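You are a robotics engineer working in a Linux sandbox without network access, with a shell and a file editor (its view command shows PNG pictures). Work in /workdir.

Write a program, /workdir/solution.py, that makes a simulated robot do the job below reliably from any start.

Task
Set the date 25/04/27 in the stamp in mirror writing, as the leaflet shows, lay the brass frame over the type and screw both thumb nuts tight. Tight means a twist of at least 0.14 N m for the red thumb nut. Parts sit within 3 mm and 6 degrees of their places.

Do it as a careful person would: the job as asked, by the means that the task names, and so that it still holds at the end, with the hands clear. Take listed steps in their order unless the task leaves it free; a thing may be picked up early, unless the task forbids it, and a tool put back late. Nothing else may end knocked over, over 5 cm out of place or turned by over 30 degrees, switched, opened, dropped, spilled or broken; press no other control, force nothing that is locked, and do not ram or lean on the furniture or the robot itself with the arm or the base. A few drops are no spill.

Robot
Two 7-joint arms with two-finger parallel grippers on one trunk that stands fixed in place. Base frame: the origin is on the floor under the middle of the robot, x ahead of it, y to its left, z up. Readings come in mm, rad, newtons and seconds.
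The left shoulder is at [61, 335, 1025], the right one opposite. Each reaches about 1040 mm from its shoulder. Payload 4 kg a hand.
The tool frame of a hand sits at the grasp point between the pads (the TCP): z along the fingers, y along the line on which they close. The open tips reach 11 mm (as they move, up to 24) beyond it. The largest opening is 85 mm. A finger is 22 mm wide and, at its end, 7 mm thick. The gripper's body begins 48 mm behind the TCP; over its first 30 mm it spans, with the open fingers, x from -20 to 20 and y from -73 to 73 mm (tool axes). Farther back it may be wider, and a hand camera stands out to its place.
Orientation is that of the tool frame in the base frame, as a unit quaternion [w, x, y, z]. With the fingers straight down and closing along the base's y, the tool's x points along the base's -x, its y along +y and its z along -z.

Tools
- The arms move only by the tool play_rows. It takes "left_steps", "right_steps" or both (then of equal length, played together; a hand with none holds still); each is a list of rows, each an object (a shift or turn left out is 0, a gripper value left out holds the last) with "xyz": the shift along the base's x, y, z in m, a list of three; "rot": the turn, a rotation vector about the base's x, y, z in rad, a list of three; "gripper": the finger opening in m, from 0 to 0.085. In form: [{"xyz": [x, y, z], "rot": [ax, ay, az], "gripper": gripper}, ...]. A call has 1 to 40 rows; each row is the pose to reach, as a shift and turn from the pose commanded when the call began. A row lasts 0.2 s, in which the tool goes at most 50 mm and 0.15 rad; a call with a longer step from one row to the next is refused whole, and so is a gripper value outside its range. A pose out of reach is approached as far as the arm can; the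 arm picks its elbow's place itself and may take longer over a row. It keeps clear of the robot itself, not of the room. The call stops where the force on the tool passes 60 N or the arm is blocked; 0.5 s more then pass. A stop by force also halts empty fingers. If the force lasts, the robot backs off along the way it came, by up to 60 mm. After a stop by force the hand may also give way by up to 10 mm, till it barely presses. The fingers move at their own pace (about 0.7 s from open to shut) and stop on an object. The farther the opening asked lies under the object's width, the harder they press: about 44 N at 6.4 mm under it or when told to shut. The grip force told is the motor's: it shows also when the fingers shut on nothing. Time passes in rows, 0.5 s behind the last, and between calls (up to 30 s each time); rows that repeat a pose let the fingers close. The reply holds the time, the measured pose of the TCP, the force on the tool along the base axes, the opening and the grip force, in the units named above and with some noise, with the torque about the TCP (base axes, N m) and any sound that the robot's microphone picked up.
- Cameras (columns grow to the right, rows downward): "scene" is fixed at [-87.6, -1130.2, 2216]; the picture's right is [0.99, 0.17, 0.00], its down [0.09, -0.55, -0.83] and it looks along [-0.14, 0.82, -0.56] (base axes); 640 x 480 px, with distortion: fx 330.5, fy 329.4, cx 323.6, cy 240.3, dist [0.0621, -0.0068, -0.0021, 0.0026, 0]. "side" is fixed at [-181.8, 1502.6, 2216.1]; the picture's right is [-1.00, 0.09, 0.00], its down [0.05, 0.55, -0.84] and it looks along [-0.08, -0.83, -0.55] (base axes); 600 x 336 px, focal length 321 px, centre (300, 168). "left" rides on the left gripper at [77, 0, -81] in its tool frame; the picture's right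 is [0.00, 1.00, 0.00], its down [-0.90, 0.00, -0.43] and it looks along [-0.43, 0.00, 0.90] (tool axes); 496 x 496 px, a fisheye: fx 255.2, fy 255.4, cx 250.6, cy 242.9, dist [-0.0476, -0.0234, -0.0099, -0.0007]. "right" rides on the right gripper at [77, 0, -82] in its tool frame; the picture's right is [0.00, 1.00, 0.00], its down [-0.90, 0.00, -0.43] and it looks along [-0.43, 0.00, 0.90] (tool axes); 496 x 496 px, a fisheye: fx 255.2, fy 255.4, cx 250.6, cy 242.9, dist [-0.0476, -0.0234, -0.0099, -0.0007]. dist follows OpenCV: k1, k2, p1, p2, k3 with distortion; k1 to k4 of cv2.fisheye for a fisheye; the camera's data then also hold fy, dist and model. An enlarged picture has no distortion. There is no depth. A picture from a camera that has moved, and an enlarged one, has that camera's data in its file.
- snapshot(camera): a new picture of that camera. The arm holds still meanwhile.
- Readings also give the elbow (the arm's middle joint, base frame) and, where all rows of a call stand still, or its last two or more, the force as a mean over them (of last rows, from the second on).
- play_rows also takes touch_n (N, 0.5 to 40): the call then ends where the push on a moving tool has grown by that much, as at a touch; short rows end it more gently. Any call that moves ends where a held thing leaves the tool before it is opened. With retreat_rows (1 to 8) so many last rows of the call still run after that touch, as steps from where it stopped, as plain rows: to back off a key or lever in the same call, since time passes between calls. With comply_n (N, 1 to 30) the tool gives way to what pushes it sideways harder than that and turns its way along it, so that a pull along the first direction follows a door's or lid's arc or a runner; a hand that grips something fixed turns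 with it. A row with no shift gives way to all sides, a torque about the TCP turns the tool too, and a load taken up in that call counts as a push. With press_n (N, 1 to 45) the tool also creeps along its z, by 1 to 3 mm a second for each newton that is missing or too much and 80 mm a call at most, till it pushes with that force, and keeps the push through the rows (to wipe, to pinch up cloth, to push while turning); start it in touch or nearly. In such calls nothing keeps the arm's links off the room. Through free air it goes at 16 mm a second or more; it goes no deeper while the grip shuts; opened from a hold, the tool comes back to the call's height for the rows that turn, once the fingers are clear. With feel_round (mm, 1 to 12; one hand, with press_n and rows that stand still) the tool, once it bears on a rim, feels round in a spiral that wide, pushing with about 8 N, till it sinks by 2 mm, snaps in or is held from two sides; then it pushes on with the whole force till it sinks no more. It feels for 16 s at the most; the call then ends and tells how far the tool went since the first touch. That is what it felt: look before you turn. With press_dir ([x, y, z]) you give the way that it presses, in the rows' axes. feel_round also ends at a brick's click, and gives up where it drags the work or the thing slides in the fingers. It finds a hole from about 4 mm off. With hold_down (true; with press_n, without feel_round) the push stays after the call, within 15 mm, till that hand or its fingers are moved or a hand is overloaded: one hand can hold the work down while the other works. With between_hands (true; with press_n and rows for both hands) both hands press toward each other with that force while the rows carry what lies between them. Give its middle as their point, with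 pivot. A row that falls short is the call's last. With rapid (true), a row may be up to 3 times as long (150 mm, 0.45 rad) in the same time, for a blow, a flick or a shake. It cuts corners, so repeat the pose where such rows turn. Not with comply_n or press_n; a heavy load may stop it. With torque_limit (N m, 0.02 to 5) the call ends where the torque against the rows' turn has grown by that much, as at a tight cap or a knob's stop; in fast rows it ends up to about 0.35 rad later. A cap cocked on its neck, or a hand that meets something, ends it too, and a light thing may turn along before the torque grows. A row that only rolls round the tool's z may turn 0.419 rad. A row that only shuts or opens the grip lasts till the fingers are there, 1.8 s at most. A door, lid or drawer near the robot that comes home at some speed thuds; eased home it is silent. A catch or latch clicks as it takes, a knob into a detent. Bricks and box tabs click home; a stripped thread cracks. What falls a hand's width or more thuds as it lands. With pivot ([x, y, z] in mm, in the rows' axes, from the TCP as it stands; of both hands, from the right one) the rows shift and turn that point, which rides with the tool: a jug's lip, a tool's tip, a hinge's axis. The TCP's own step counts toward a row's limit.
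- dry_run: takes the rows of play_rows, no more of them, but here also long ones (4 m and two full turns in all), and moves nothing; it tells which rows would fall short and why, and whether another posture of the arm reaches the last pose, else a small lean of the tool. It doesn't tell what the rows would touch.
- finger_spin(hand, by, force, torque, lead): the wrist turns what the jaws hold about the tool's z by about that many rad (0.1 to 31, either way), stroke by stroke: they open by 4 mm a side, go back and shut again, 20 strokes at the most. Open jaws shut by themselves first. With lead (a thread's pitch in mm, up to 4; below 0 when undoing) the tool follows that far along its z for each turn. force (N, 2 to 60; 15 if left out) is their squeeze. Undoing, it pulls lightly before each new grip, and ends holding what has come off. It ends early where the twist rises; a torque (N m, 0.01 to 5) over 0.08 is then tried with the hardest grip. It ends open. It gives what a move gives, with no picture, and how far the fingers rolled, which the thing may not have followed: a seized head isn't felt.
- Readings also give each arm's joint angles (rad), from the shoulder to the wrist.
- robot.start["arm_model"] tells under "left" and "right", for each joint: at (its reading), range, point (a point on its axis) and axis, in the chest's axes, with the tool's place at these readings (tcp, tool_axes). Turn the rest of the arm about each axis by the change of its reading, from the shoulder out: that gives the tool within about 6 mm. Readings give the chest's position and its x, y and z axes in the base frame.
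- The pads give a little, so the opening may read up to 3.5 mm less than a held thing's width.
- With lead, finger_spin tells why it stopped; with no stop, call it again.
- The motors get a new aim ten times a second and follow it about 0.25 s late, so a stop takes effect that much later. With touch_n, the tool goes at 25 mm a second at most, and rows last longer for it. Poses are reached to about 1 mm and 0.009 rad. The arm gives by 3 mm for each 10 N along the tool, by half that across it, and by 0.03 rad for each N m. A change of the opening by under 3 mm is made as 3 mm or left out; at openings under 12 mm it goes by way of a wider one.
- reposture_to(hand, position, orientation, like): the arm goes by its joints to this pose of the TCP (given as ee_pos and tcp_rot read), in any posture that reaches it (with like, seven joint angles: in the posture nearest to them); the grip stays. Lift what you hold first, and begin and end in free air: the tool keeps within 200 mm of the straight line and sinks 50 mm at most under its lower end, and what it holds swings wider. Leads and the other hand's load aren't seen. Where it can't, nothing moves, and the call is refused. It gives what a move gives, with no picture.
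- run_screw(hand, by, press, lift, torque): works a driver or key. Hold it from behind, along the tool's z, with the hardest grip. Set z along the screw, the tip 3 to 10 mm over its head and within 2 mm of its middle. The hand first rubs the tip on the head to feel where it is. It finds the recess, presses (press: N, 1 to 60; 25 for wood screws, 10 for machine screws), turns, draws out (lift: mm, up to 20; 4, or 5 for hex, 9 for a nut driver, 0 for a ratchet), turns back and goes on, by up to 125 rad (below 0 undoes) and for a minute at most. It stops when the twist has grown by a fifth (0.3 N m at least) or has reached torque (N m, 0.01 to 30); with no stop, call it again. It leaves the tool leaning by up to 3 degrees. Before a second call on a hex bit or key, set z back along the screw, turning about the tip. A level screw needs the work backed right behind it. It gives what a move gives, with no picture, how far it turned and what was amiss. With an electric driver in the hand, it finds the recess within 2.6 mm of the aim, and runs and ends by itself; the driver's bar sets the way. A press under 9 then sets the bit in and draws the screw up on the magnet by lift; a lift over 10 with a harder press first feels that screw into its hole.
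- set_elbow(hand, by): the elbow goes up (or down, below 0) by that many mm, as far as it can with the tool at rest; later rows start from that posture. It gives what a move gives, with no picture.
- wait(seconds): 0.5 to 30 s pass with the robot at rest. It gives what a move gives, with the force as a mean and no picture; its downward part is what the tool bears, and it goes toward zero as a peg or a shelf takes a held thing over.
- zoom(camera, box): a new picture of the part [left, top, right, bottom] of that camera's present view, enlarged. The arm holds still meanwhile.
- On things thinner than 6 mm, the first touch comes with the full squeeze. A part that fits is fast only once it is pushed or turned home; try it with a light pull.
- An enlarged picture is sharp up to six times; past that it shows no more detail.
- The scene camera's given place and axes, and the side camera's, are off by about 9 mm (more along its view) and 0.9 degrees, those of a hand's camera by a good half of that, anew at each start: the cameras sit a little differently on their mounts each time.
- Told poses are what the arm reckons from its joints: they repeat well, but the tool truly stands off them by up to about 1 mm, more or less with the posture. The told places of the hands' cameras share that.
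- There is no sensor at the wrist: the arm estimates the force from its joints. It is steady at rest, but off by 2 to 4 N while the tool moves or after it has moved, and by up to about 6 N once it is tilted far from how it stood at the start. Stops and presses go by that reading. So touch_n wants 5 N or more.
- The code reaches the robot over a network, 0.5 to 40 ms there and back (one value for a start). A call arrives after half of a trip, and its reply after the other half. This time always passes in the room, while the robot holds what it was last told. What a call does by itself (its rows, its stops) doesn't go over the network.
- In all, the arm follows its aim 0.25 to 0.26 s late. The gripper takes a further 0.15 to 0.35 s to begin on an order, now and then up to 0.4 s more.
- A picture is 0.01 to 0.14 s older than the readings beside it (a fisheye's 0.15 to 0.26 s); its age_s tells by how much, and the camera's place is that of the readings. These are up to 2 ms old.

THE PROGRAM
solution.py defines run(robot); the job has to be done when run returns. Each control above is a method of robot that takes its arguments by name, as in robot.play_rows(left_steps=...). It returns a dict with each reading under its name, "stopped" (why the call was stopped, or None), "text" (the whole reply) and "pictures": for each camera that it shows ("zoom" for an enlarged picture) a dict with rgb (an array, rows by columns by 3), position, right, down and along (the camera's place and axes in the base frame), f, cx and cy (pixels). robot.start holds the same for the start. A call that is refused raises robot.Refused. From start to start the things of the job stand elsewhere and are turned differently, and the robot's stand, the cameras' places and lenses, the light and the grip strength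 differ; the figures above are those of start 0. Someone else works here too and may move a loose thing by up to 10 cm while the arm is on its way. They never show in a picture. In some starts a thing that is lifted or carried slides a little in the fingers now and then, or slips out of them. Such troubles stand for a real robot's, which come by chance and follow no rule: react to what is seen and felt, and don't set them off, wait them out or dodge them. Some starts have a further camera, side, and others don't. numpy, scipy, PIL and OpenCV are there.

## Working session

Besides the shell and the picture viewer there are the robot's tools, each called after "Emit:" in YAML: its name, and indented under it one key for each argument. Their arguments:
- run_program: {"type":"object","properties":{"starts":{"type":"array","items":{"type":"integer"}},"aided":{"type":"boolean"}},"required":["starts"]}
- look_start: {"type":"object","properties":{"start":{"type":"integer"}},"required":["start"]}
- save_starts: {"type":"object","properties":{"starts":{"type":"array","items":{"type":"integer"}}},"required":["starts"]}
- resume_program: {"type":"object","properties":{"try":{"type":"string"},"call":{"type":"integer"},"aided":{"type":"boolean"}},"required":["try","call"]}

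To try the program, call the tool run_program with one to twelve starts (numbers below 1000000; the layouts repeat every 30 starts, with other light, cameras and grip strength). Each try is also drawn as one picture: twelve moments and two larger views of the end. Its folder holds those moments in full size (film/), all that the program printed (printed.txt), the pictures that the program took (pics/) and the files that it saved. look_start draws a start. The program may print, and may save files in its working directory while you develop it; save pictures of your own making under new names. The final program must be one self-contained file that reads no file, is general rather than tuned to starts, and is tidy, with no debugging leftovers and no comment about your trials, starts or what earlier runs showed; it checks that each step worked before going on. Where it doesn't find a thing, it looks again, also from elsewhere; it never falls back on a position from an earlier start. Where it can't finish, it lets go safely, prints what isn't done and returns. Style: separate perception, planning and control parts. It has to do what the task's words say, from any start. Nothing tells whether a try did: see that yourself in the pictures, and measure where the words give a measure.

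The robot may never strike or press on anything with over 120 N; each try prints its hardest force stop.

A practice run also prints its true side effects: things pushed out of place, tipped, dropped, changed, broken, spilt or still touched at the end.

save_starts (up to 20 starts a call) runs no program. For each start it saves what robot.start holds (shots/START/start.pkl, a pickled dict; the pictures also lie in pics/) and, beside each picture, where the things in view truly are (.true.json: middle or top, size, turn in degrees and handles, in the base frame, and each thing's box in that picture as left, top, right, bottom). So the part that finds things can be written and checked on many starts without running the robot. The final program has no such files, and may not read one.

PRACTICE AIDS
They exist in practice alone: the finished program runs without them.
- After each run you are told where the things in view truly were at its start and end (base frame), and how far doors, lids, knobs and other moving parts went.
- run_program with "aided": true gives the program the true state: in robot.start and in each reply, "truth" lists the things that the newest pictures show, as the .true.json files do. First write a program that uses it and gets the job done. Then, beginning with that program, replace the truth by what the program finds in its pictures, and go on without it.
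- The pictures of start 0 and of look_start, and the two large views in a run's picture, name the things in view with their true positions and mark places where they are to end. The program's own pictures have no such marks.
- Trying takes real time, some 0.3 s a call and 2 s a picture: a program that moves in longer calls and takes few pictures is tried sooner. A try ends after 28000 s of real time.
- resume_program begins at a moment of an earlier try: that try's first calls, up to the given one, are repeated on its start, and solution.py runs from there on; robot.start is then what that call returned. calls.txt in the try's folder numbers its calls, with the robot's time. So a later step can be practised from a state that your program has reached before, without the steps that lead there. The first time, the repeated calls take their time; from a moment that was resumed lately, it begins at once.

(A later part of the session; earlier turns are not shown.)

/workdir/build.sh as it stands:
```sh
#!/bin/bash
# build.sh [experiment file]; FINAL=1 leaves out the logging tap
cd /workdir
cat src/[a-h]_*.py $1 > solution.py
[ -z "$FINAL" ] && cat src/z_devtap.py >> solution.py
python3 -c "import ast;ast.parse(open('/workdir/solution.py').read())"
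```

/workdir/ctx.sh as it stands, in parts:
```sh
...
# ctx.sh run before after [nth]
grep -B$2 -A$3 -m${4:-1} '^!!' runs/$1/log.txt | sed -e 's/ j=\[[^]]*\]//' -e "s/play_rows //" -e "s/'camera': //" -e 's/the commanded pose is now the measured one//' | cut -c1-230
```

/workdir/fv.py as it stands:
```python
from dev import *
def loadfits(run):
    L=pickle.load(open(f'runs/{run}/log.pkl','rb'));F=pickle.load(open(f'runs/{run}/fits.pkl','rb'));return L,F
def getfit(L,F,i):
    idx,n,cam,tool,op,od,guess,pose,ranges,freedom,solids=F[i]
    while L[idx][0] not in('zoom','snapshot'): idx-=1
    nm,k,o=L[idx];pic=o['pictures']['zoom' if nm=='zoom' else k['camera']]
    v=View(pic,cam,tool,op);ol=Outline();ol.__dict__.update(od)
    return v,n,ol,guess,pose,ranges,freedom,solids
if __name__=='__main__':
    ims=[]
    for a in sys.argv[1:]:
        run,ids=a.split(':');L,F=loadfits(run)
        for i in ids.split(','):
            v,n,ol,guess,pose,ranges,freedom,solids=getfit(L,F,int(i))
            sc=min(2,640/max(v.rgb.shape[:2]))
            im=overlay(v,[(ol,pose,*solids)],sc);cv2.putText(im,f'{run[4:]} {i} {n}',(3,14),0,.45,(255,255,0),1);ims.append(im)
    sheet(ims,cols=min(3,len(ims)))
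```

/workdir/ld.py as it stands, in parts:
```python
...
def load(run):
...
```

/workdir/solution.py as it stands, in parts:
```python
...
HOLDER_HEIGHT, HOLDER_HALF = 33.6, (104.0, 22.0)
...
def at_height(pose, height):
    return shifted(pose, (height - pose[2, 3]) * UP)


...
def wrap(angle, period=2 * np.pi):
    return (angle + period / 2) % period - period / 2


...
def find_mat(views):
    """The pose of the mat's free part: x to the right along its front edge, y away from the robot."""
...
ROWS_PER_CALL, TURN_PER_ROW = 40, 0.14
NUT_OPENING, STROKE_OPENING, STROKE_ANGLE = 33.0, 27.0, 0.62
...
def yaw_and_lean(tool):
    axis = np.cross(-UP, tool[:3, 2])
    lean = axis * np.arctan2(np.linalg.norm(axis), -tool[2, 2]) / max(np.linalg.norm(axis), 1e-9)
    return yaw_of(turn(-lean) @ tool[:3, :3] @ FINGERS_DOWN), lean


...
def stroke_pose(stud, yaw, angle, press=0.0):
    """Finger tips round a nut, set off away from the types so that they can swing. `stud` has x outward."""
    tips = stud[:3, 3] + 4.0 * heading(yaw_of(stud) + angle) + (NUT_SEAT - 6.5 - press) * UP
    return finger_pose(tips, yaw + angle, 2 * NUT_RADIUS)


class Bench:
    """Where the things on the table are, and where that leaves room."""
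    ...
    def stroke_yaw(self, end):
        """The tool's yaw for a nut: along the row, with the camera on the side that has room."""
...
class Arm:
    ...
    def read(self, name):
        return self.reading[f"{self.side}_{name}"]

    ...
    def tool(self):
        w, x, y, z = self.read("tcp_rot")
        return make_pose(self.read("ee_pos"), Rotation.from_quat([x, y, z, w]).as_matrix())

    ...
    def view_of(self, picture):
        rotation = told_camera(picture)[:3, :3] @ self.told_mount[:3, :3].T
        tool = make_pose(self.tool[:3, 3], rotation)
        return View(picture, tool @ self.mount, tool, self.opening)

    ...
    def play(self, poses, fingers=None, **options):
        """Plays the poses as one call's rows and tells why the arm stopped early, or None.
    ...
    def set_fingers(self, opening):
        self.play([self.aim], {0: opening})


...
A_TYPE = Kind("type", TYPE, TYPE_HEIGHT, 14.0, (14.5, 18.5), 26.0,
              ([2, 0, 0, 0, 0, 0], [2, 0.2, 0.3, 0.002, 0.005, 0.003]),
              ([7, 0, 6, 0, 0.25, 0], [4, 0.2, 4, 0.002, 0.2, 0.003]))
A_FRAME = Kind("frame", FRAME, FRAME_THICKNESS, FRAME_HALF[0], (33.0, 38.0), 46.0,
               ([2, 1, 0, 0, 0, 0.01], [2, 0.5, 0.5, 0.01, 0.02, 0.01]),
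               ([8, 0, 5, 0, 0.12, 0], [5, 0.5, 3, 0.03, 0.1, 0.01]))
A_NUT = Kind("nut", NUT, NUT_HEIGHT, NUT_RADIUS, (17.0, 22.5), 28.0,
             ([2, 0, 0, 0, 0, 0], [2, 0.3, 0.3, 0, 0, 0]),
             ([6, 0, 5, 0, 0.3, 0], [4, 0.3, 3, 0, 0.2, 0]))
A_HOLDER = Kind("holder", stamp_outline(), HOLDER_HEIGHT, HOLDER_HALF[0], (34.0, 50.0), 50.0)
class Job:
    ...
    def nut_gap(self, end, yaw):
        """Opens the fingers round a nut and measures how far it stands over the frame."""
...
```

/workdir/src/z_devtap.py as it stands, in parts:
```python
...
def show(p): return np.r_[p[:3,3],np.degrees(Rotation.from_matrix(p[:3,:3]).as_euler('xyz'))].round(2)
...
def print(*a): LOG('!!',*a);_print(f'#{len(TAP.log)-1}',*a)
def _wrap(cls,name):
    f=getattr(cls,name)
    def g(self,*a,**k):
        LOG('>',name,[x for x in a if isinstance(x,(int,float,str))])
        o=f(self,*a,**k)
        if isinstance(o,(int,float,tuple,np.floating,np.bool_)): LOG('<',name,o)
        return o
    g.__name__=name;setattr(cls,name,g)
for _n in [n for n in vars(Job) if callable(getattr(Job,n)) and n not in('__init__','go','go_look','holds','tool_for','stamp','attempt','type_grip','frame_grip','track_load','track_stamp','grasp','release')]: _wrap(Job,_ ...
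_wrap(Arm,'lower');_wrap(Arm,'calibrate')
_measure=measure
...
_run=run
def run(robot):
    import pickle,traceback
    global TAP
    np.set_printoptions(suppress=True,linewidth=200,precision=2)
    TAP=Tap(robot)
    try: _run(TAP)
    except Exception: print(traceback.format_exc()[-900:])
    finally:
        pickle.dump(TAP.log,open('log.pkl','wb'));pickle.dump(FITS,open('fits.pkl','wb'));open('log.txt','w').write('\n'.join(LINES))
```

```bash
cd /workdir && f(){ sed -e 's/ j=\[[^]]*\]//' -e "s/play_rows //" -e "s/'camera': //" -e 's/; the commanded pose is now the measured one//' -e "s/'left_steps': //" -e "s/'right_steps': //" -e 's/stopped in row/STOP/' | cut -c1-190; }; sed -n '/> tighten/,$p' runs/012_start70/log.txt | grep -v -e '^> stroke' -e '{1} ' | f | head -120
```

```text
> tighten []
> screw_home [-1]
> nut_gap [-1, np.float64(4.093267645991201)]
  #347 t=689.2 {3} p=[664.5, -407.8, 809.8] F=[-1.5, -1.3, 0.4] T=[0.16, -0.26, 0.03] w=26.4 g=0.1 
  #348 zoom {'right', 'box': [204, 189, 309, 318]}
    fit105 STAMP [ 610.41 -483.92  753.83    0.      0.   -125.52] d [ 0.18  0.5  -0.23 -0.   -0.   -0.05] q=1.00 n=37
    fit106 NUT [ 661.69 -411.73  774.61    0.      0.   -125.52] d [ 0.44 -0.2  -1.73 -0.    0.    0.  ] q=0.75 n=60
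  #349 t=690.9 {5, 'touch_n': 14.0} p=[664.0, -408.1, 790.8] F=[-1.0, -1.7, 1.0] T=[0.05, 0.07, 0.03] w=26.4 g=0.1 
< nut_gap 1.2739893980306078
  #350 t=693.8 {8} p=[661.7, -407.6, 791.6] F=[-1.0, -1.0, 2.0] T=[0.03, 0.17, 0.0] w=20.9 g=35.9 
  #351 t=695.2 {15, 'torque_limit': 0.28} p=[662.4, -407.6, 791.7] F=[0.3, -0.5, -0.5] T=[-0.03, 0.27, -0.04] w=20.9 g=35.7 STOP 5 (right hand): the torque grew by the amount asked
  #352 t=696.3 {1} p=[662.5, -407.7, 791.7] F=[1.1, -0.7, -0.8] T=[-0.02, 0.28, -0.04] w=26.4 g=0.1 
< stroke (np.float64(0.1693928780312931), True)
< screw_home 0.1693928780312931
  #353 t=699.8 {11} p=[666.3, -410.3, 790.9] F=[-0.1, -0.5, 0.3] T=[0.09, 0.02, 0.01] w=20.4 g=35.8 
  #354 t=702.4 {10, 'torque_limit': 2.0} p=[662.1, -407.1, 791.1] F=[-2.0, -0.5, 3.9] T=[0.04, -0.13, 0.09] w=20.4 g=36.0 
  #355 t=703.8 {1} p=[662.2, -407.4, 788.8] F=[-1.0, 0.2, 0.3] T=[-0.33, -0.22, 0.31] w=27.1 g=0.0 
< stroke (np.float64(1.2314462252852438), False)
> screw_home [1]
> nut_gap [1, np.float64(-2.1907290640879387)]
  #356 t=706.7 {12} p=[555.8, -559.4, 808.6] F=[-1.0, -1.6, 0.4] T=[0.19, -0.31, 0.23] w=27.1 g=0.0 
  #357 zoom {'right', 'box': [205, 174, 312, 309]}
    fit107 STAMP [ 610.   -483.75  754.18    0.      0.   -125.66] d [ 0.1  -0.43  0.34  0.   -0.   -0.14] q=0.94 n=102
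    fit108 NUT [ 557.56 -556.13  775.08    0.      0.   -125.66] d [ 0.38 -0.41 -1.6  -0.    0.    0.  ] q=0.62 n=60
  #358 t=708.4 {5, 'touch_n': 14.0} p=[556.6, -559.3, 790.9] F=[-1.4, -1.0, 1.1] T=[0.2, -0.32, 0.3] w=27.1 g=0.1 
< nut_gap 1.401848804158476
  #359 t=711.1 {8} p=[558.5, -560.0, 791.2] F=[-1.8, -1.1, -0.4] T=[-0.11, -0.19, 0.27] w=20.9 g=36.3 
  #360 t=714.7 {15, 'torque_limit': 0.28} p=[555.5, -557.5, 791.0] F=[-1.6, -1.9, 4.6] T=[0.23, -0.06, 0.21] w=20.9 g=36.1 
  #361 t=716.5 {1} p=[555.5, -557.5, 791.0] F=[-1.3, -1.8, -0.2] T=[0.18, -0.1, 0.18] w=26.9 g=0.0 
< stroke (np.float64(1.2435243261885485), False)
  #362 t=720.1 {12} p=[558.3, -560.4, 791.2] F=[-1.7, -0.9, -0.9] T=[0.17, -0.11, 0.07] w=20.4 g=35.7 
  #363 t=724.8 {15, 'torque_limit': 0.28} p=[554.7, -557.5, 790.6] F=[-0.7, -1.8, 4.6] T=[-0.05, 0.03, 0.02] w=19.7 g=35.7 
  #364 t=726.4 {1} p=[554.7, -557.5, 790.6] F=[-0.3, -1.3, -0.4] T=[-0.08, 0.0, 0.02] w=26.9 g=0.0 
< stroke (np.float64(1.239250661765813), False)
  #365 t=729.9 {12} p=[558.4, -560.4, 791.0] F=[-0.2, -1.5, -1.2] T=[0.05, -0.04, 0.02] w=20.9 g=35.7 
  #366 t=733.6 {15, 'torque_limit': 0.28} p=[555.8, -559.3, 790.9] F=[-0.9, -0.7, -0.8] T=[0.05, -0.11, 0.29] w=20.9 g=35.9 STOP 11 (right hand): the torque grew by the amount asked
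  #367 t=734.7 {1} p=[555.8, -559.3, 790.9] F=[-0.4, -0.3, -1.1] T=[0.06, -0.09, 0.28] w=26.9 g=0.0 
< stroke (np.float64(0.7652816914225581), True)
< screw_home 3.2480566793769197
> screw_home [-1]
> nut_gap [-1, np.float64(4.090014215595926)]
  #368 t=737.7 {12} p=[664.3, -408.1, 809.5] F=[-0.6, -0.8, 0.5] T=[0.1, -0.24, 0.27] w=26.9 g=0.1 
  #369 zoom {'right', 'box': [205, 188, 310, 318]}
    fit109 STAMP [ 611.63 -483.33  754.22    0.      0.   -125.63] d [-1.29  1.09  0.05 -0.    0.    0.03] q=0.95 n=38
    fit110 NUT [ 663.02 -411.28  775.07    0.      0.   -125.63] d [ 0.5  -0.2  -1.66 -0.    0.   -0.  ] q=0.77 n=60
  #370 t=739.3 {5, 'touch_n': 14.0} p=[665.6, -408.2, 791.1] F=[-1.3, -1.7, 1.8] T=[0.26, -0.13, 0.16] w=26.9 g=0.1 
< nut_gap 1.3439022617075125
  #371 t=742.1 {8} p=[663.3, -407.5, 791.8] F=[-0.3, -1.7, 0.6] T=[0.17, 0.2, -0.01] w=20.4 g=36.4 
  #372 t=745.0 {15, 'torque_limit': 0.28} p=[665.4, -407.8, 791.5] F=[-1.8, 0.0, 1.4] T=[-0.1, 0.07, 0.23] w=20.4 g=35.3 STOP 8 (right hand): the torque grew by the amount asked
  #373 t=746.1 {1} p=[665.4, -407.8, 791.5] F=[-1.2, -0.2, 0.6] T=[-0.06, 0.06, 0.21] w=27.1 g=0.0 
< stroke (np.float64(0.4772945863643291), True)
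< screw_home 0.4772945863643291
> screw_home [1]
> nut_gap [1, np.float64(-2.1925818323551463)]
  #374 t=749.1 {12} p=[558.1, -559.2, 809.4] F=[-1.2, -1.2, -0.6] T=[0.13, -0.04, 0.06] w=27.1 g=0.1 
  #375 zoom {'right', 'box': [202, 174, 309, 308]}
    fit111 STAMP [ 611.52 -483.94  754.2     0.      0.   -125.98] d [ 0.56  0.26 -0.02 -0.    0.   -0.36] q=0.99 n=103
    fit112 NUT [ 558.91 -556.15  774.6     0.      0.   -125.98] d [ 0.35 -0.14 -2.1  -0.    0.    0.  ] q=0.65 n=60
  #376 t=750.7 {5, 'touch_n': 14.0} p=[557.1, -559.2, 791.4] F=[0.5, -1.1, 0.7] T=[0.01, 0.02, 0.25] w=27.1 g=0.0 
< nut_gap 0.8987783559686022
  #377 t=753.5 {8} p=[558.9, -560.2, 791.7] F=[-2.8, -0.9, 0.3] T=[-0.06, -0.3, -0.11] w=20.9 g=36.0 
  #378 t=754.9 {15, 'torque_limit': 0.28} p=[558.4, -560.2, 791.7] F=[-3.1, -2.1, -0.5] T=[0.14, -0.4, 0.04] w=20.9 g=36.4 STOP 5 (right hand): the torque grew by the amount asked
  #379 t=756.0 {1} p=[558.4, -560.2, 791.7] F=[-2.2, -1.4, -0.8] T=[0.14, -0.41, 0.02] w=26.9 g=0.0 
< stroke (np.float64(0.18235152911130237), True)
< screw_home 0.18235152911130237
> screw_home [-1]
> nut_gap [-1, np.float64(4.084342456081927)]
  #380 t=759.0 {12} p=[666.2, -408.4, 809.0] F=[-0.1, -2.2, 0.8] T=[0.29, -0.24, 0.23] w=26.9 g=0.1 
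  #381 zoom {'right', 'box': [205, 189, 311, 319]}
    fit113 STAMP [ 612.09 -483.83  754.13    0.      0.   -125.82] d [-0.42  0.4  -0.07 -0.   -0.    0.17] q=0.97 n=38
    fit114 NUT [ 663.73 -411.94  774.99    0.      0.   -125.82] d [ 0.48 -0.19 -1.65 -0.    0.    0.  ] q=0.75 n=60
  #382 t=760.5 {5, 'touch_n': 14.0} p=[666.5, -409.1, 791.3] F=[0.2, -2.5, 0.9] T=[0.34, -0.07, 0.18] w=26.9 g=0.1 
< nut_gap 1.3523773359477218
  #383 t=763.6 {8} p=[663.9, -408.1, 791.6] F=[-1.9, -2.1, 0.3] T=[0.3, -0.25, 0.25] w=19.9 g=35.6 
  #384 t=767.1 {15, 'torque_limit': 0.28} p=[668.1, -410.8, 791.5] F=[-3.4, -0.5, 6.3] T=[-0.18, -0.19, 0.15] w=19.7 g=35.7 
  #385 t=768.6 {1} p=[668.0, -410.8, 791.5] F=[-1.2, -0.2, -0.2] T=[-0.19, -0.29, 0.14] w=26.9 g=0.0 
< stroke (np.float64(1.2433058191679827), False)
  #386 t=772.2 {12} p=[664.4, -407.4, 791.5] F=[-0.1, 0.2, 0.2] T=[-0.04, -0.06, 0.12] w=20.9 g=35.6 
  #387 t=777.0 {15, 'torque_limit': 0.28} p=[668.9, -410.6, 791.1] F=[-0.9, 0.3, 5.1] T=[0.1, -0.21, 0.25] w=20.9 g=36.0 
  #388 t=778.5 {1} p=[668.9, -410.7, 791.0] F=[-1.6, -0.1, 0.0] T=[0.07, -0.23, 0.21] w=26.9 g=0.0 
< stroke (np.float64(1.239356908151021), False)
  #389 t=782.1 {12} p=[664.4, -408.0, 791.7] F=[0.3, -1.2, -1.7] T=[0.02, 0.04, 0.24] w=19.9 g=35.4 
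  #390 t=785.6 {15, 'torque_limit': 0.28} p=[668.8, -411.1, 791.3] F=[-3.7, -0.3, 6.1] T=[-0.04, -0.16, 0.37] w=19.7 g=35.8 
  #391 t=787.1 {1} p=[668.7, -411.1, 791.2] F=[-2.4, -0.1, 0.4] T=[-0.11, -0.23, 0.2] w=27.6 g=0.1 
< stroke (np.float64(1.2291640586498103), False)
  #392 t=790.9 {12} p=[664.5, -408.0, 791.6] F=[-1.0, -1.7, 0.3] T=[0.34, -0.29, 0.34] w=20.9 g=35.9 
  #393 t=794.9 {15, 'torque_limit': 0.28} p=[668.3, -410.1, 790.6] F=[-3.1, -0.7, 5.6] T=[0.05, -0.13, 0.36] w=19.7 g=36.2 
  #394 t=796.4 {1} p=[668.2, -410.0, 790.6] F=[-2.1, -0.7, 1.5] T=[-0.05, -0.16, 0.17] w=26.9 g=0.0 
< stroke (np.float64(1.2354105391788286), False)
  #395 t=800.0 {12} p=[664.4, -407.7, 791.9] F=[-0.5, -0.3, 0.5] T=[-0.04, -0.2, 0.24] w=20.4 g=35.5 
  #396 t=801.1 {15, 'torque_limit': 0.28} p=[664.7, -407.9, 787.4] F=[-1.2, -0.4, -1.1] T=[-0.04, -0.26, 0.11] w=0.0 g=29.3 STOP 3 (right hand): the held thing left the tool
  #397 t=802.2 {1} p=[664.7, -407.9, 787.4] F=[-1.1, -0.1, -0.8] T=[-0.01, -0.23, 0.17] w=26.9 g=0.0 
< stroke (np.float64(0.1405102781126527), True)
< screw_home 5.087747603260295
> look_at_holder []
  #398 t=804.5 {9} p=[611.9, -483.6, 838.8] F=[0.0, -1.9, -1.1] T=[0.16, -0.03, 0.31] w=85.2 g=0.0 
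  #399 zoom {'right', 'box': [201, 69, 313, 362]}
    fit115 STAMP [ 608.32 -475.09  754.15    0.      0.   -128.99] d [-4.89 -8.17  0.02 -0.    0.   -3.18] q=0.09 n=406
    fit116 STAMP [ 608.09 -474.05  754.11    0.      0.   -129.93] d [-0.66 -0.83 -0.05  0.   -0.   -0.93] q=0.09 n=406
< look_at_holder False
> withdraw []
  #400 t=806.6 {6} p=[500.4, -423.0, 930.6] F=[0.6, -3.3, -1.1] T=[0.4, -0.07, 0.28] w=85.2 g=0.0 
```

```bash
cd /workdir && python3 - <<'EOF'
p='src/z_devtap.py';s=open(p).read()
s=s.replace("""_wrap(Arm,'lower')""","""import copy
STATES=[]
def _keep(name):
    f=getattr(Job,name)
    def g(self,*a,**k):
        if self.arm is not None:
            A={k:v for k,v in self.arm.__dict__.items() if k not in('robot','reading','lens')}
            J={k:(v.name if isinstance(v,Kind) else v) for k,v in self.__dict__.items() if k not in('robot','arm','bench')}
            STATES.append(copy.deepcopy((len(TAP.log)-1,name,[x for x in a if isinstance(x,(int,str))],A,self.bench.__dict__,J)))
        return f(self,*a,**k)
    g.__name__=name;setattr(Job,name,g)
for _n in('look_round','set_type','lay_frame','put_nut_on','run_nut_down','tighten','bring_holder_near'): _keep(_n)
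_wrap(Arm,'lower')""")
s=s.replace("pickle.dump(FITS,","pickle.dump(STATES,open('states.pkl','wb'));pickle.dump(FITS,")
s=s.replace("    try: _run(TAP)","    try: globals().get('RESUME',_run)(TAP)")
open(p,'w').write(s)
EOF
cat > mkresume.py <<'EOF'
# mkresume.py run call codefile : solution.py = src + tap + restored job + experiment(job)
from fv import *
import os,base64,subprocess
run,call,code=sys.argv[1],int(sys.argv[2]),sys.argv[3]
L,F=loadfits(run)
if os.path.exists(f'runs/{run}/states.pkl'):
    S=[s for s in pickle.load(open(f'runs/{run}/states.pkl','rb')) if s[0]==call][0];_,_,_,A,B,J=S
else:
    class R: start=L[0][2]
    side=[k['camera'] for n,k,o in L if n=='zoom'][0];arm=Arm(R,side);f=[f for f in F if f[0]<=call and f[1]=='STAMP'][-1]
    arm.mount=np.linalg.inv(f[3])@f[2];arm.reading=[o for n,k,o in L[:call+1] if n=='play_rows'][-1];arm.aim=arm.tool
    A={k:v for k,v in arm.__dict__.items() if k not in('robot','reading','lens')}
    mat=find_mat([Arm(R,s).view_of(R.start['pictures'][s]) for s in('left','right')])
    b=Bench(at_height(mat,f[7][2,3]-HOLDER_HEIGHT),arm.shoulder);b.holder=f[7];B=b.__dict__
    J=dict(surveys=1,types_set=8,frame_laid=True,nuts_on=[1,-1])
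lens={k:v for k,v in L[0][2]['pictures'][A['side']].items() if k!='rgb'}
blob=base64.b64encode(pickle.dumps((A,B,J,lens))).decode()
subprocess.run('./build.sh')
open('solution.py','a').write(f'''
def RESUME(robot):
    import pickle,base64
    A,B,J,lens=pickle.loads(base64.b64decode("{blob}"))
    job=Job(robot);job.__dict__.update(J);job.load={{k.name:k for k in (A_TYPE,A_NUT,A_FRAME,A_HOLDER)}}.get(job.load)
    job.arm=Arm.__new__(Arm);job.arm.__dict__.update(A,robot=robot,reading=robot.start,lens=dict(lens,rgb=np.zeros((496,496,3),np.uint8)))
    job.bench=Bench(B['mat'],B['shoulder']);job.bench.__dict__.update(B)
    if job.arm.side+'_ee_pos' not in robot.start: job.arm.reading=robot.wait(seconds=0.5)
    experiment(job)
'''+open(code).read())
EOF
mkdir -p exp; cat > exp/tw1.py <<'EOF'
def twist(job,end,yaw,swing,press):
    arm,stud=job.arm,job.bench.stud(end)
    now,start=wrap(yaw_and_lean(arm.aim)[0]-yaw),swing/2
    back=np.linspace(now,start,int(abs(start-now)/TURN_PER_ROW)+2)
    arm.play([stroke_pose(stud,yaw,a) for a in [*back,start,start]],{-1:0.0})
    w=arm.opening
    st=arm.play([stroke_pose(stud,yaw,start,press*s) for s in (.5,1,1)]+[stroke_pose(stud,yaw,a,press) for a in np.linspace(start,-start,int(swing/.1)+2)],torque_limit=1.0)
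    T0,F0,z=arm.read('ft_torque')[2],arm.read('wrist_force'),arm.tool[2,3]-arm.aim[2,3];w2=arm.opening
    arm.play([stroke_pose(stud,yaw,wrap(yaw_and_lean(arm.aim)[0]-yaw),0)]*2)
    T1,F1=arm.read('ft_torque')[2],arm.read('wrist_force')
    arm.set_fingers(STROKE_OPENING);T2,F2=arm.read('ft_torque')[2],arm.read('wrist_force')
    print(f'end {end} sw {swing} w {w} {w2} dz {z:.1f} Fz {F0[2]-F2[2]:.1f} T {T0} {T1} {T2} held {T0-T2:.2f} {T1-T2:.2f} {st or ""}', 'HEARD' if 'heard' in arm.reading['text'] else '')
    return T1-T2
def experiment(job):
    b=job.bench
    def gap(end):
        g=job.nut_gap(end,b.stroke_yaw(end));print('gap',end,round(g,2),show(b.holder)[[0,1,2,5]])
    gap(1)
    for end,lim,n in((-1,.15,14),(1,.15,10),(-1,.3,6),(1,.3,6)):
        gap(end)
        for i in range(n):
            h=twist(job,end,b.stroke_yaw(end),1.2 if lim<.2 else .6,9.0)
            if i%3==2 or h>.1: gap(end)
            if h>lim: break
    gap(-1)
EOF
python3 mkresume.py 012_start70 346 exp/tw1.py && python3 -c "import solution"; sed -n 344,349p runs/012_start70/calls.txt | cut -c1-150
```

```text
344 686.5 s play_rows
345 686.5 s zoom
346 688.1 s play_rows
347 689.2 s play_rows
348 689.3 s zoom
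349 690.9 s play_rows
```

Emit:
resume_program:
  try: "012_start70"
  call: 346

```text
start 70: the program ran to its end; ended at 756 s after 31 calls; force stops 0; side effects: none; picture: runs/013_start70/film.png
truly, at the start (base frame, mm): date stamp holder middle [607.0, -482.0, 745.0], turned -125.0 degrees; zero type middle [718.0, -234.0, 744.0], turned -138.0 degrees; two type middle [661.0, -285.0, 744.0], turned -138.0 degrees; two type middle [633.0, -311.0, 744.0], turned -138.0 degrees; four type middle [577.0, -362.0, 744.0], turned -138.0 degrees; five type middle [680.0, -193.0, 744.0], turned -138.0 degrees; seven type middle [652.0, -218.0, 744.0], turned -138.0 degrees; slash type middle [595.0, -269.0, 744.0], turned -138.0 degrees; slash type middle [567.0, -295.0, 744.0], turned -138.0 degrees; brass clamp frame middle [438.0, -471.0, 732.0], turned -122.0 degrees; red thumb nut middle [713.0, -381.0, 726.0], turned 138.0 degrees; red thumb nut middle [293.0, -602.0, 726.0], turned 24.0 degrees; drinking water tap middle [484.0, 103.0, 807.0], turned to 0.0 degrees (shut 0.0, open 25.0); frame rest middle [438.0, -471.0, 725.0], turned -122.0 degrees; mailer leaflet middle [510.0, -857.0, 853.0], turned 45.0 degrees; three type middle [605.0, -336.0, 744.0], turned -138.0 degrees
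truly, at the end (base frame, mm): date stamp holder middle [574.0, -422.0, 745.0], turned -171.0 degrees; zero type middle [565.0, -424.0, 760.0], turned -171.0 degrees; two type middle [618.0, -414.0, 760.0], turned -171.0 degrees; four type middle [583.0, -421.0, 760.0], turned -171.0 degrees; five type middle [530.0, -429.0, 760.0], turned -171.0 degrees; seven type middle [636.0, -412.0, 760.0], turned -170.0 degrees; slash type middle [547.0, -426.0, 760.0], turned -171.0 degrees; slash type middle [601.0, -417.0, 760.0], turned -171.0 degrees; brass clamp frame middle [575.0, -421.0, 759.0], turned -171.0 degrees; red thumb nut middle [486.0, -436.0, 768.0], turned -141.0 degrees; red thumb nut middle [662.0, -408.0, 766.0], turned -44.0 degrees; three type middle [605.0, -336.0, 744.0], turned -138.0 degrees; type rack middle [628.0, -277.0, 726.0], turned -138.0 degrees; one type middle [689.0, -260.0, 744.0], turned -138.0 degrees; eight type middle [624.0, -244.0, 744.0], turned -138.0 degrees; date stamp leaflet middle [821.0, -557.0, 853.0], turned -136.0 degrees
truly, parts that move: drinking water tap turns from 0 (shut) to 25 (open) degrees: 0 at the start, 0 to 0 on the way, 0 at the end
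#3 gap 1 1.37 [ 609.7  -483.48  754.38 -125.48]
#6 gap -1 1.27 [ 610.05 -483.4   754.37 -125.49]
#10 end -1 sw 1.2 w 20.9 20.9 dz 9.3 Fz 13.4 T 0.09 0.13 0.09 held 0.00 0.04  
#14 end -1 sw 1.2 w 19.9 19.7 dz 8.3 Fz 11.8 T 0.13 0.02 0.13 held 0.00 -0.11  
#18 end -1 sw 1.2 w 20.9 19.9 dz 7.6 Fz 12.2 T -0.01 0.11 0.22 held -0.23 -0.11  
#21 gap -1 1.13 [ 610.01 -482.34  754.26 -125.27]
#25 end -1 sw 1.2 w 20.9 19.7 dz 6.3 Fz 7.0 T 0.37 0.3 0.22 held 0.15 0.08  
#29 end -1 sw 1.2 w 20.9 19.7 dz 6.3 Fz 7.3 T 0.19 0.31 0.03 held 0.16 0.28  
#31 Traceback (most recent call last):
  File "solution.py", line 1594, in run
    try: globals().get('RESUME',_run)(TAP)
         ~~~~~~~~~~~~~~~~~~~~~~~~~~~~^^^^^
  File "solution.py", line 1606, in RESUME
    experiment(job)
    ~~~~~~~~~~^^^^^
  File "solution.py", line 1629, in experiment
    if i%3==2 or h>.1: gap(end)
                       ~~~^^^^^
  File "solution.py", line 1623, in gap
    g=job.nut_gap(end,b.stroke_yaw(end));print('gap',end,round(g,2),show(b.holder)[[0,1,2,5]])
  File "solution.py", line 1558, in g
    o=f(self,*a,**k)
  File "solution.py", line 1465, in nut_gap
    self.track_stamp(view)
    ~~~~~~~~~~~~~~~~^^^^^^
  File "solution.py", line 1277, in track_stamp
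    raise Trouble("the holder is no longer where it was")
<run_path>.Trouble: the holder is no longer where it was
```

```bash
cd /workdir && f(){ sed -e "s/play_rows //" -e "s/'camera': //" -e 's/; the commanded pose is now the measured one//' -e "s/'left_steps': //" -e "s/'right_steps': //" -e 's/stopped in row/STOP/' | cut -c1-190; }; grep -v -e '^> stroke' -e '^!!' runs/013_start70/log.txt | f | head -60; python3 fv.py 013_start70:1,3,5
```

```text
> nut_gap [1, np.float64(-2.1899176611883857)]
  #1 t=691.0 {12} p=[556.0, -558.7, 809.8] F=[-0.6, -1.6, -0.1] T=[0.06, 0.0, -0.08] w=26.4 g=0.0 j=[-0.76, 0.89, -0.59, 1.44, 0.55, 0.97, 0.99] 
  #2 zoom {'right', 'box': [206, 174, 312, 309]}
    fit0 STAMP [ 609.7  -483.48  754.38    0.      0.   -125.48] d [ 0.23 -0.34  0.32  0.   -0.   -0.01] q=0.93 n=102
    fit1 NUT [ 557.59 -556.12  775.26    0.      0.   -125.48] d [ 0.4  -0.27 -1.63 -0.    0.   -0.  ] q=0.62 n=60
  #3 t=692.7 {5, 'touch_n': 14.0} p=[555.3, -559.1, 792.1] F=[0.6, -0.6, 1.3] T=[-0.01, 0.19, 0.08] w=26.4 g=0.0 j=[-0.75, 0.92, -0.58, 1.46, 0.56, 0.94, 0.98] 
< nut_gap 1.3737189265685856
> nut_gap [-1, np.float64(4.093101312179279)]
  #4 t=695.6 {12} p=[663.4, -408.0, 810.1] F=[0.6, -0.4, -1.3] T=[0.12, -0.14, 0.24] w=26.4 g=0.1 j=[-0.38, 1.0, -0.56, 1.16, 0.52, 1.12, 0.76] 
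  #5 zoom {'right', 'box': [204, 188, 309, 317]}
    fit2 STAMP [ 610.05 -483.4   754.37    0.      0.   -125.49] d [-0.27  0.24 -0.02 -0.   -0.   -0.01] q=1.00 n=36
    fit3 NUT [ 661.31 -411.16  775.14    0.      0.   -125.49] d [ 0.42 -0.21 -1.73 -0.    0.   -0.  ] q=0.75 n=60
  #6 t=697.2 {5, 'touch_n': 14.0} p=[664.1, -407.1, 791.3] F=[0.6, -1.6, 0.1] T=[0.09, 0.11, 0.25] w=26.4 g=0.1 j=[-0.38, 1.03, -0.55, 1.17, 0.53, 1.08, 0.75] 
< nut_gap 1.2704050645777443
  #7 t=700.0 {8} p=[661.7, -407.1, 792.1] F=[-0.7, -1.2, 0.3] T=[0.2, 0.08, 0.12] w=20.9 g=36.1 j=[-0.44, 1.06, -0.7, 1.17, 0.66, 1.13, 1.28] 
  #8 t=703.7 {16, 'torque_limit': 1.0} p=[666.2, -409.9, 792.0] F=[-5.1, -0.1, 11.9] T=[-0.25, -0.02, 0.09] w=20.9 g=35.7 j=[-0.32, 1.0, -0.41, 1.16, 0.4, 1.06, 0.24] 
  #9 t=704.7 {2} p=[665.9, -409.7, 792.0] F=[-0.2, -0.5, -1.5] T=[-0.3, -0.24, 0.13] w=20.9 g=36.2 j=[-0.32, 1.0, -0.41, 1.16, 0.4, 1.05, 0.24] 
  #10 t=705.8 {1} p=[665.5, -409.2, 792.1] F=[-0.8, -0.3, -1.5] T=[-0.1, -0.12, 0.09] w=26.9 g=0.0 j=[-0.32, 1.0, -0.41, 1.16, 0.4, 1.05, 0.24] 
  #11 t=709.4 {12} p=[661.6, -406.8, 791.6] F=[-3.7, 0.6, 1.9] T=[-0.1, -0.06, 0.01] w=19.9 g=35.9 j=[-0.43, 1.06, -0.68, 1.17, 0.65, 1.12, 1.29] 
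  #12 t=713.1 {16, 'torque_limit': 1.0} p=[666.0, -409.8, 791.0] F=[-7.0, -1.6, 11.9] T=[-0.06, -0.24, 0.13] w=19.7 g=35.9 j=[-0.32, 1.0, -0.42, 1.16, 0.4, 1.06, 0.24] 
  #13 t=714.8 {2} p=[665.2, -409.5, 791.6] F=[-1.6, -2.4, -0.5] T=[0.14, -0.41, 0.02] w=19.7 g=35.9 j=[-0.32, 1.0, -0.42, 1.16, 0.4, 1.05, 0.24] 
  #14 t=717.0 {1} p=[665.4, -409.7, 791.8] F=[-0.6, -1.5, 0.1] T=[0.09, -0.15, 0.13] w=27.6 g=0.1 j=[-0.32, 1.0, -0.42, 1.16, 0.4, 1.05, 0.24] 
  #15 t=720.5 {12} p=[661.7, -406.6, 792.4] F=[0.6, -0.3, -0.2] T=[-0.19, 0.18, 0.12] w=20.9 g=35.9 j=[-0.43, 1.05, -0.68, 1.18, 0.65, 1.12, 1.28] 
  #16 t=724.2 {16, 'torque_limit': 1.0} p=[666.9, -409.1, 790.3] F=[-5.1, -0.4, 11.8] T=[-0.09, -0.37, -0.01] w=19.9 g=35.9 j=[-0.32, 1.0, -0.41, 1.17, 0.4, 1.04, 0.23] 
  #17 t=725.9 {2} p=[665.3, -409.0, 791.9] F=[-1.2, -1.6, -0.7] T=[0.38, -0.13, 0.11] w=19.7 g=35.7 j=[-0.32, 1.0, -0.42, 1.17, 0.4, 1.05, 0.24] 
  #18 t=727.8 {1} p=[665.8, -409.6, 791.7] F=[-1.7, -2.4, -0.4] T=[0.43, -0.19, 0.22] w=26.9 g=0.0 j=[-0.32, 1.0, -0.42, 1.16, 0.4, 1.05, 0.24] 
> nut_gap [-1, np.float64(4.092950091515936)]
  #19 t=730.7 {12} p=[664.3, -407.4, 810.3] F=[-1.3, -0.6, 0.5] T=[-0.04, -0.1, 0.17] w=26.9 g=0.1 j=[-0.38, 1.0, -0.56, 1.16, 0.52, 1.12, 0.76] 
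  #20 zoom {'right', 'box': [205, 189, 309, 318]}
    fit4 STAMP [ 610.01 -482.34  754.26    0.      0.   -125.27] d [-0.84 -0.65 -0.1  -0.   -0.    0.22] q=1.00 n=46
    fit5 NUT [ 661.53 -410.4   774.89    0.      0.   -125.27] d [ 0.53  0.52 -1.87  0.    0.    0.  ] q=0.80 n=60
  #21 t=732.3 {5, 'touch_n': 14.0} p=[663.3, -406.4, 791.7] F=[-0.8, -0.8, 1.6] T=[0.07, -0.02, -0.11] w=26.9 g=0.0 j=[-0.38, 1.02, -0.55, 1.17, 0.53, 1.08, 0.75] 
< nut_gap 1.1286886585621687
  #22 t=735.1 {8} p=[661.5, -405.2, 791.7] F=[-0.1, 0.5, -0.6] T=[-0.16, 0.08, 0.2] w=20.9 g=35.9 j=[-0.43, 1.06, -0.69, 1.17, 0.66, 1.12, 1.29] 
  #23 t=738.8 {16, 'torque_limit': 1.0} p=[666.7, -408.5, 788.9] F=[-2.5, -1.1, 8.9] T=[-0.08, -0.35, 0.37] w=19.7 g=35.6 j=[-0.33, 1.01, -0.43, 1.16, 0.42, 1.05, 0.24] 
  #24 t=740.5 {2} p=[666.2, -408.1, 792.2] F=[-2.0, -1.6, -0.1] T=[0.06, -0.44, 0.3] w=19.7 g=36.0 j=[-0.33, 1.0, -0.43, 1.16, 0.41, 1.06, 0.24] 
  #25 t=742.4 {1} p=[665.3, -407.7, 791.2] F=[-1.5, -1.1, 1.9] T=[0.05, -0.18, 0.22] w=26.9 g=0.0 j=[-0.33, 1.0, -0.43, 1.16, 0.41, 1.06, 0.24] 
  #26 t=746.0 {12} p=[661.0, -405.2, 791.3] F=[-0.4, 0.1, 0.1] T=[-0.13, 0.05, 0.14] w=20.9 g=35.5 j=[-0.43, 1.06, -0.69, 1.18, 0.67, 1.12, 1.28] 
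  #27 t=749.8 {16, 'torque_limit': 1.0} p=[667.9, -407.2, 788.9] F=[1.3, 1.2, 7.8] T=[-0.08, 0.01, 0.19] w=19.7 g=36.0 j=[-0.33, 1.01, -0.44, 1.16, 0.42, 1.05, 0.23] 
  #28 t=751.4 {2} p=[665.5, -407.6, 791.6] F=[-0.6, -1.9, -0.6] T=[0.16, -0.13, 0.31] w=19.7 g=35.5 j=[-0.33, 1.0, -0.44, 1.16, 0.42, 1.06, 0.23] 
  #29 t=753.3 {1} p=[665.7, -408.2, 792.1] F=[0.0, -1.2, 0.5] T=[-0.05, 0.1, 0.03] w=26.9 g=0.0 j=[-0.33, 1.0, -0.44, 1.16, 0.42, 1.06, 0.23] 
> nut_gap [-1, np.float64(4.096780861764822)]
  #30 t=756.3 {12} p=[663.2, -406.0, 809.9] F=[-0.5, -1.1, -0.5] T=[0.19, -0.3, 0.05] w=26.9 g=0.1 j=[-0.38, 1.0, -0.55, 1.16, 0.51, 1.11, 0.76] 
  #31 zoom {'right', 'box': [206, 189, 311, 318]}
    fit6 STAMP [ 609.44 -480.83  754.26    0.      0.   -125.26] d [-0.9  -1.34 -0.    0.   -0.    0.01] q=0.41 n=46
    fit7 STAMP [ 605.62 -477.95  754.29    0.      0.   -125.22] d [-1.04 -6.12  0.03  0.    0.    0.05] q=0.24 n=46
    fit8 STAMP [ 604.17 -479.71  754.33    0.      0.   -124.51] d [ 2.27 -0.16  0.03 -0.    0.    0.71] q=0.37 n=41
  File "solution.py", line 1594, in run
    try: globals().get('RESUME',_run)(TAP)
         ~~~~~~~~~~~~~~~~~~~~~~~~~~~~^^^^^
  File "solution.py", line 1606, in RESUME
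    experiment(job)
    ~~~~~~~~~~^^^^^
  File "solution.py", line 1629, in experiment
    if i%3==2 or h>.1: gap(end)
                       ~~~^^^^^
  File "solution.py", line 1623, in gap
    g=job.nut_gap(end,b.stroke_yaw(end));print('gap',end,round(g,2),show(b.holder)[[0,1,2,5]])
  File "solution.py", line 1558, in g
    o=f(self,*a,**k)
```

View /workdir/pics/m.png

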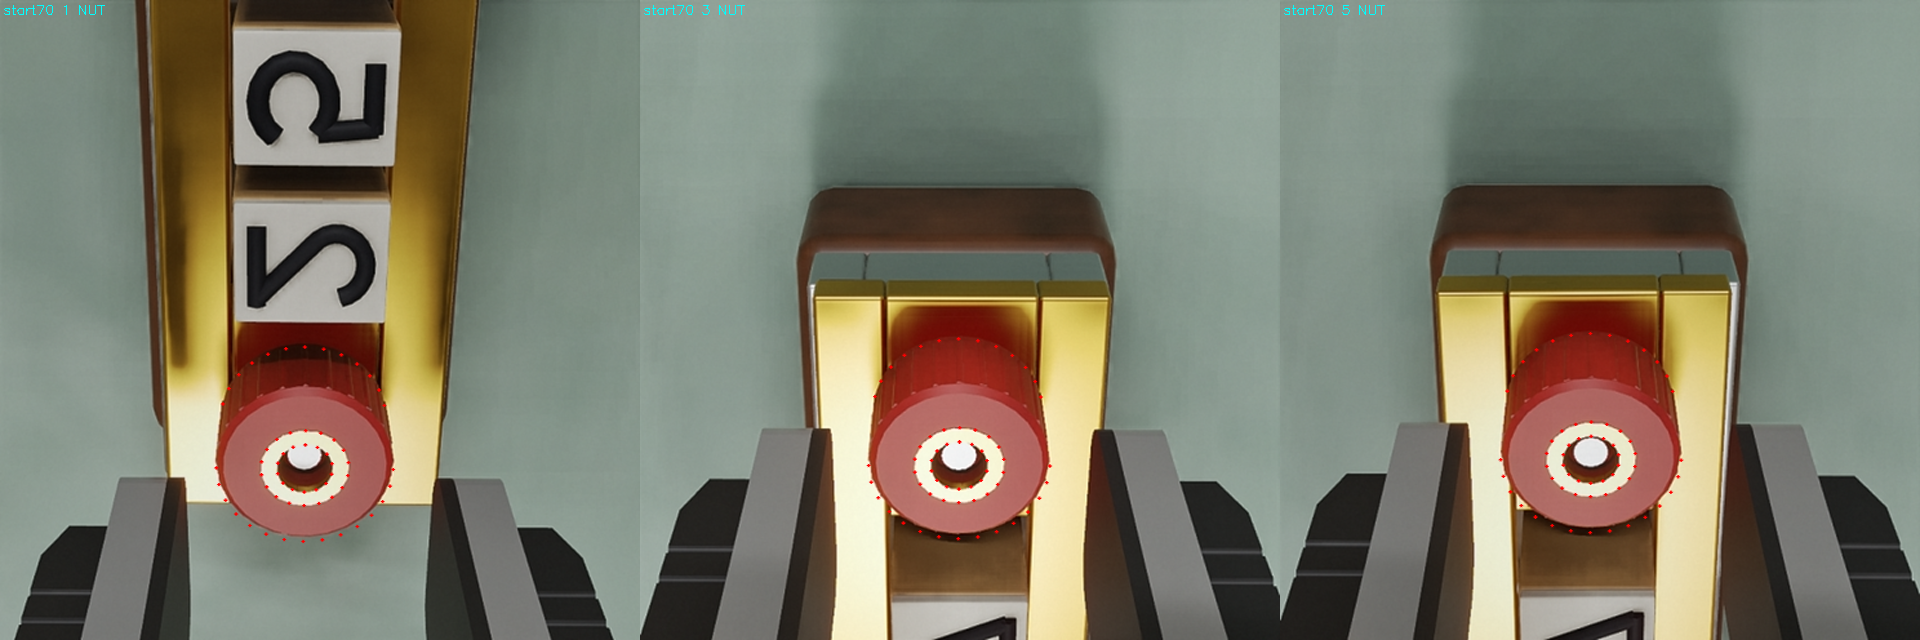

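```bash
cd /workdir && cat > t12.py <<'EOF'
import re,glob,numpy as np,collections
R=re.compile(r"#(\d+) t=([\d.]+) play_rows (\{.*?\}) p=(\[.*?\]) F=(\[.*?\]) T=(\[.*?\]) w=([\d.]+) g=([\d.]+) j=\[.*?\](.*)")
st=collections.defaultdict(list)
for f in sorted(glob.glob('runs/01[23]*/log.txt')):
    C=[];tight=False
    for l in open(f):
        if l.startswith('> tighten'):tight=True
        m=R.search(l)
        if m: C.append((int(m[1]),float(m[2]),eval(m[3]),np.array(eval(m[4])),np.array(eval(m[5])),np.array(eval(m[6])),float(m[7]),m[9],tight))
    for a,b in zip(C,C[1:]):
        if list(b[2].values())==[1] and b[6]>a[6]+3:
            key=(a[2].get('torque_limit'),a[2].get('touch_n'),bool(a[7].strip()),a[8])
            st[key].append((np.linalg.norm(b[3]-a[3]),a[5][2]-b[5][2],np.linalg.norm((a[5]-b[5])[:2]),a[4][2]-b[4][2],b[1]-a[1]))
for k,v in st.items():
    v=np.array(v);s=v[:,0]<0.25
    print(k,len(v),'still',s.sum(),'dT still',np.percentile(v[s,1],[0,5,50,95,100]).round(2) if s.any() else '','dF',np.percentile(v[s,3],[5,50,95]).round(1) if s.any() else '','| moved dT',np.percentile(v[~s,1],[5,50,95]).round(2) if (~s).any() else '', 'dF',np.percentile(v[~s,3],[5,50,95]).round(1) if (~s).any() else '')
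EOF
python3 t12.py; for s in 62 63 64 66 72 77; do echo $s; sed -n '/> tighten/,$p' runs/012_start$s/log.txt | python3 -c "
import sys,re
prev=None;o=[]
for l in sys.stdin:
    if l.startswith('> screw_home'):o.append('|'+l[13:].strip())
    if l.startswith('!!'):o.append('!!')
    m=re.search(r'STAMP \[(.*?)\]',l)
    if m:o.append('y%.0f'%float(m[1].split()[-1]))
    m=re.search(r'(\{.*?\}) p=.* F=(\[.*?\]) T=(\[.*?\]) w=([\d.]+)',l)
    if m:
        T=eval(m[3])[2]
        if prev is not None:o.append('%.2f%s'%(prev[0]-T,prev[1]))
        prev=(T,'S' if 'stopped' in l else '') if 'torque_limit' in m[1] else None
print(' '.join(o))"; done
```

```text
(None, 10.0, False, False) 1 still 0 dT still  dF  | moved dT [0.06 0.06 0.06] dF [6.4 6.4 6.4]
(None, 5.0, False, False) 64 still 7 dT still [-0.04 -0.03  0.    0.01  0.01] dF [-0.1  3.7  4.1] | moved dT [-0.09  0.02  0.15] dF [-0.2  2.7  4.2]
(None, 5.0, True, False) 50 still 43 dT still [-0.05 -0.01  0.    0.02  0.03] dF [0.1 0.3 0.6] | moved dT [-0.01  0.    0.07] dF [-0.9  0.5  1.1]
(0.28, None, False, False) 340 still 101 dT still [-0.02 -0.01  0.02  0.04  0.05] dF [3.4 3.9 4.5] | moved dT [-0.17  0.    0.15] dF [1.3 2.8 4.4]
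(0.28, None, True, False) 10 still 10 dT still [-0.03 -0.02  0.01  0.06  0.09] dF [0.  0.  0.5] | moved dT  dF 
(0.28, None, True, True) 37 still 33 dT still [-0.19 -0.11 -0.01  0.03  0.05] dF [0.  0.3 0.7] | moved dT [-0.13 -0.1  -0.05] dF [0.1 0.4 0.5]
(2.0, None, False, True) 11 still 7 dT still [-0.06 -0.06 -0.04  0.    0.01] dF [1.4 4.1 5.2] | moved dT [-0.24 -0.16 -0.08] dF [2.9 3.5 5. ]
(0.28, None, False, True) 83 still 69 dT still [-0.02 -0.01  0.03  0.15  0.27] dF [3.7 5.  7.5] | moved dT [-0.13 -0.    0.1 ] dF [2.6 4.  5.7]
(None, 10.0, True, False) 4 still 2 dT still [-0.03 -0.02  0.04  0.11  0.12] dF [-1.7 -0.8  0.2] | moved dT [-0.01  0.04  0.1 ] dF [-2.8 -2.2 -1.7]
(None, None, False, True) 2 still 1 dT still [0. 0. 0. 0. 0.] dF [-0.2 -0.2 -0.2] | moved dT [0.02 0.02 0.02] dF [3.6 3.6 3.6]
(None, None, False, False) 7 still 0 dT still  dF  | moved dT [-0.11  0.03  0.22] dF [-1.7 -0.3  4. ]
62
|[-1] y-90 0.02S -0.01 |[1] y-90 0.05 0.03 0.02 -0.01 0.02 0.04 0.01 -0.04 0.02 0.03S |[-1] y-90 -0.01 -0.01 0.03 -0.01 0.02 0.01 -0.08 0.01 0.03 -0.11 0.02 -0.01S |[1] y-90 0.03 -0.02S |[-1] y-90 y-90 y-90 0.05S y-90 y-90
63
|[-1] y-47 0.03 0.00 0.02 0.01 0.12 -0.05S -0.04 |[1] y-47 0.03 0.05 0.12 -0.08S |[-1] y-47 -0.11S |[1] y-47 y-46 y-46 -0.09S |[-1] y-47 0.02S y-49 y-49
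64
|[-1] y-39 -0.01S 0.01 |[1] y-39 0.07 0.04 -0.03S |[-1] y-39 0.03 0.02 0.04 0.05 0.08 0.13 -0.09S |[1] y-39 -0.12S |[-1] y-39 y-42 y-42 -0.13S y-42 y-42
66
|[-1] y-139 y-139 y-139 0.02 0.07 0.03 0.03 0.03 -0.03S !! y-139 y-139 |[-1] y-139 y-139 y-139 0.01S -0.06 |[1] y-139 0.02 0.00S |[-1] y-139 -0.04S |[1] y-139 !! y-139 y-139 |[-1] y-139 y-139 y-139 0.00S -0.05 |[1] y-139 -0.02 0.02 0.01 0.03 0.03 0.04 0.06 0.16 -0.01S |[-1] y-140 0.03S |[1] y-140 y-144 y-145 !! y-148 y-148 |[-1] y-148 0.03S -0.24 |[1] y-148 y-150 y-151 !! y-108 y-108 |[-1] y-109 0.01S -0.05 |[1] y-108 y-107 y-107 0.04 -0.03S |[-1] y-107 y-107 y-107 !! !!
72
|[-1] y-152 -0.16 0.03 -0.12 0.00 0.12 -0.04S -0.04 |[1] y-153 y-154 y-154 0.04 0.03 0.03 0.03 0.03 0.02 0.03 0.03 0.04 -0.02S |[-1] y-154 -0.19S |[1] y-154 0.07 0.03S |[-1] y-154 -0.11S y-158 y-158
77
|[-1] y-15 0.01 0.02 0.00 0.01 0.00 -0.01 0.03 0.06 -0.01S -0.08 |[1] y-15 y-15 y-14 !! y8 y8 |[-1] y8 0.15 0.27 !! !! !! y-55 y-55 |[-1] y-55 -0.08S -0.09 |[1] y-55 y-52 y-50 !! !!
```

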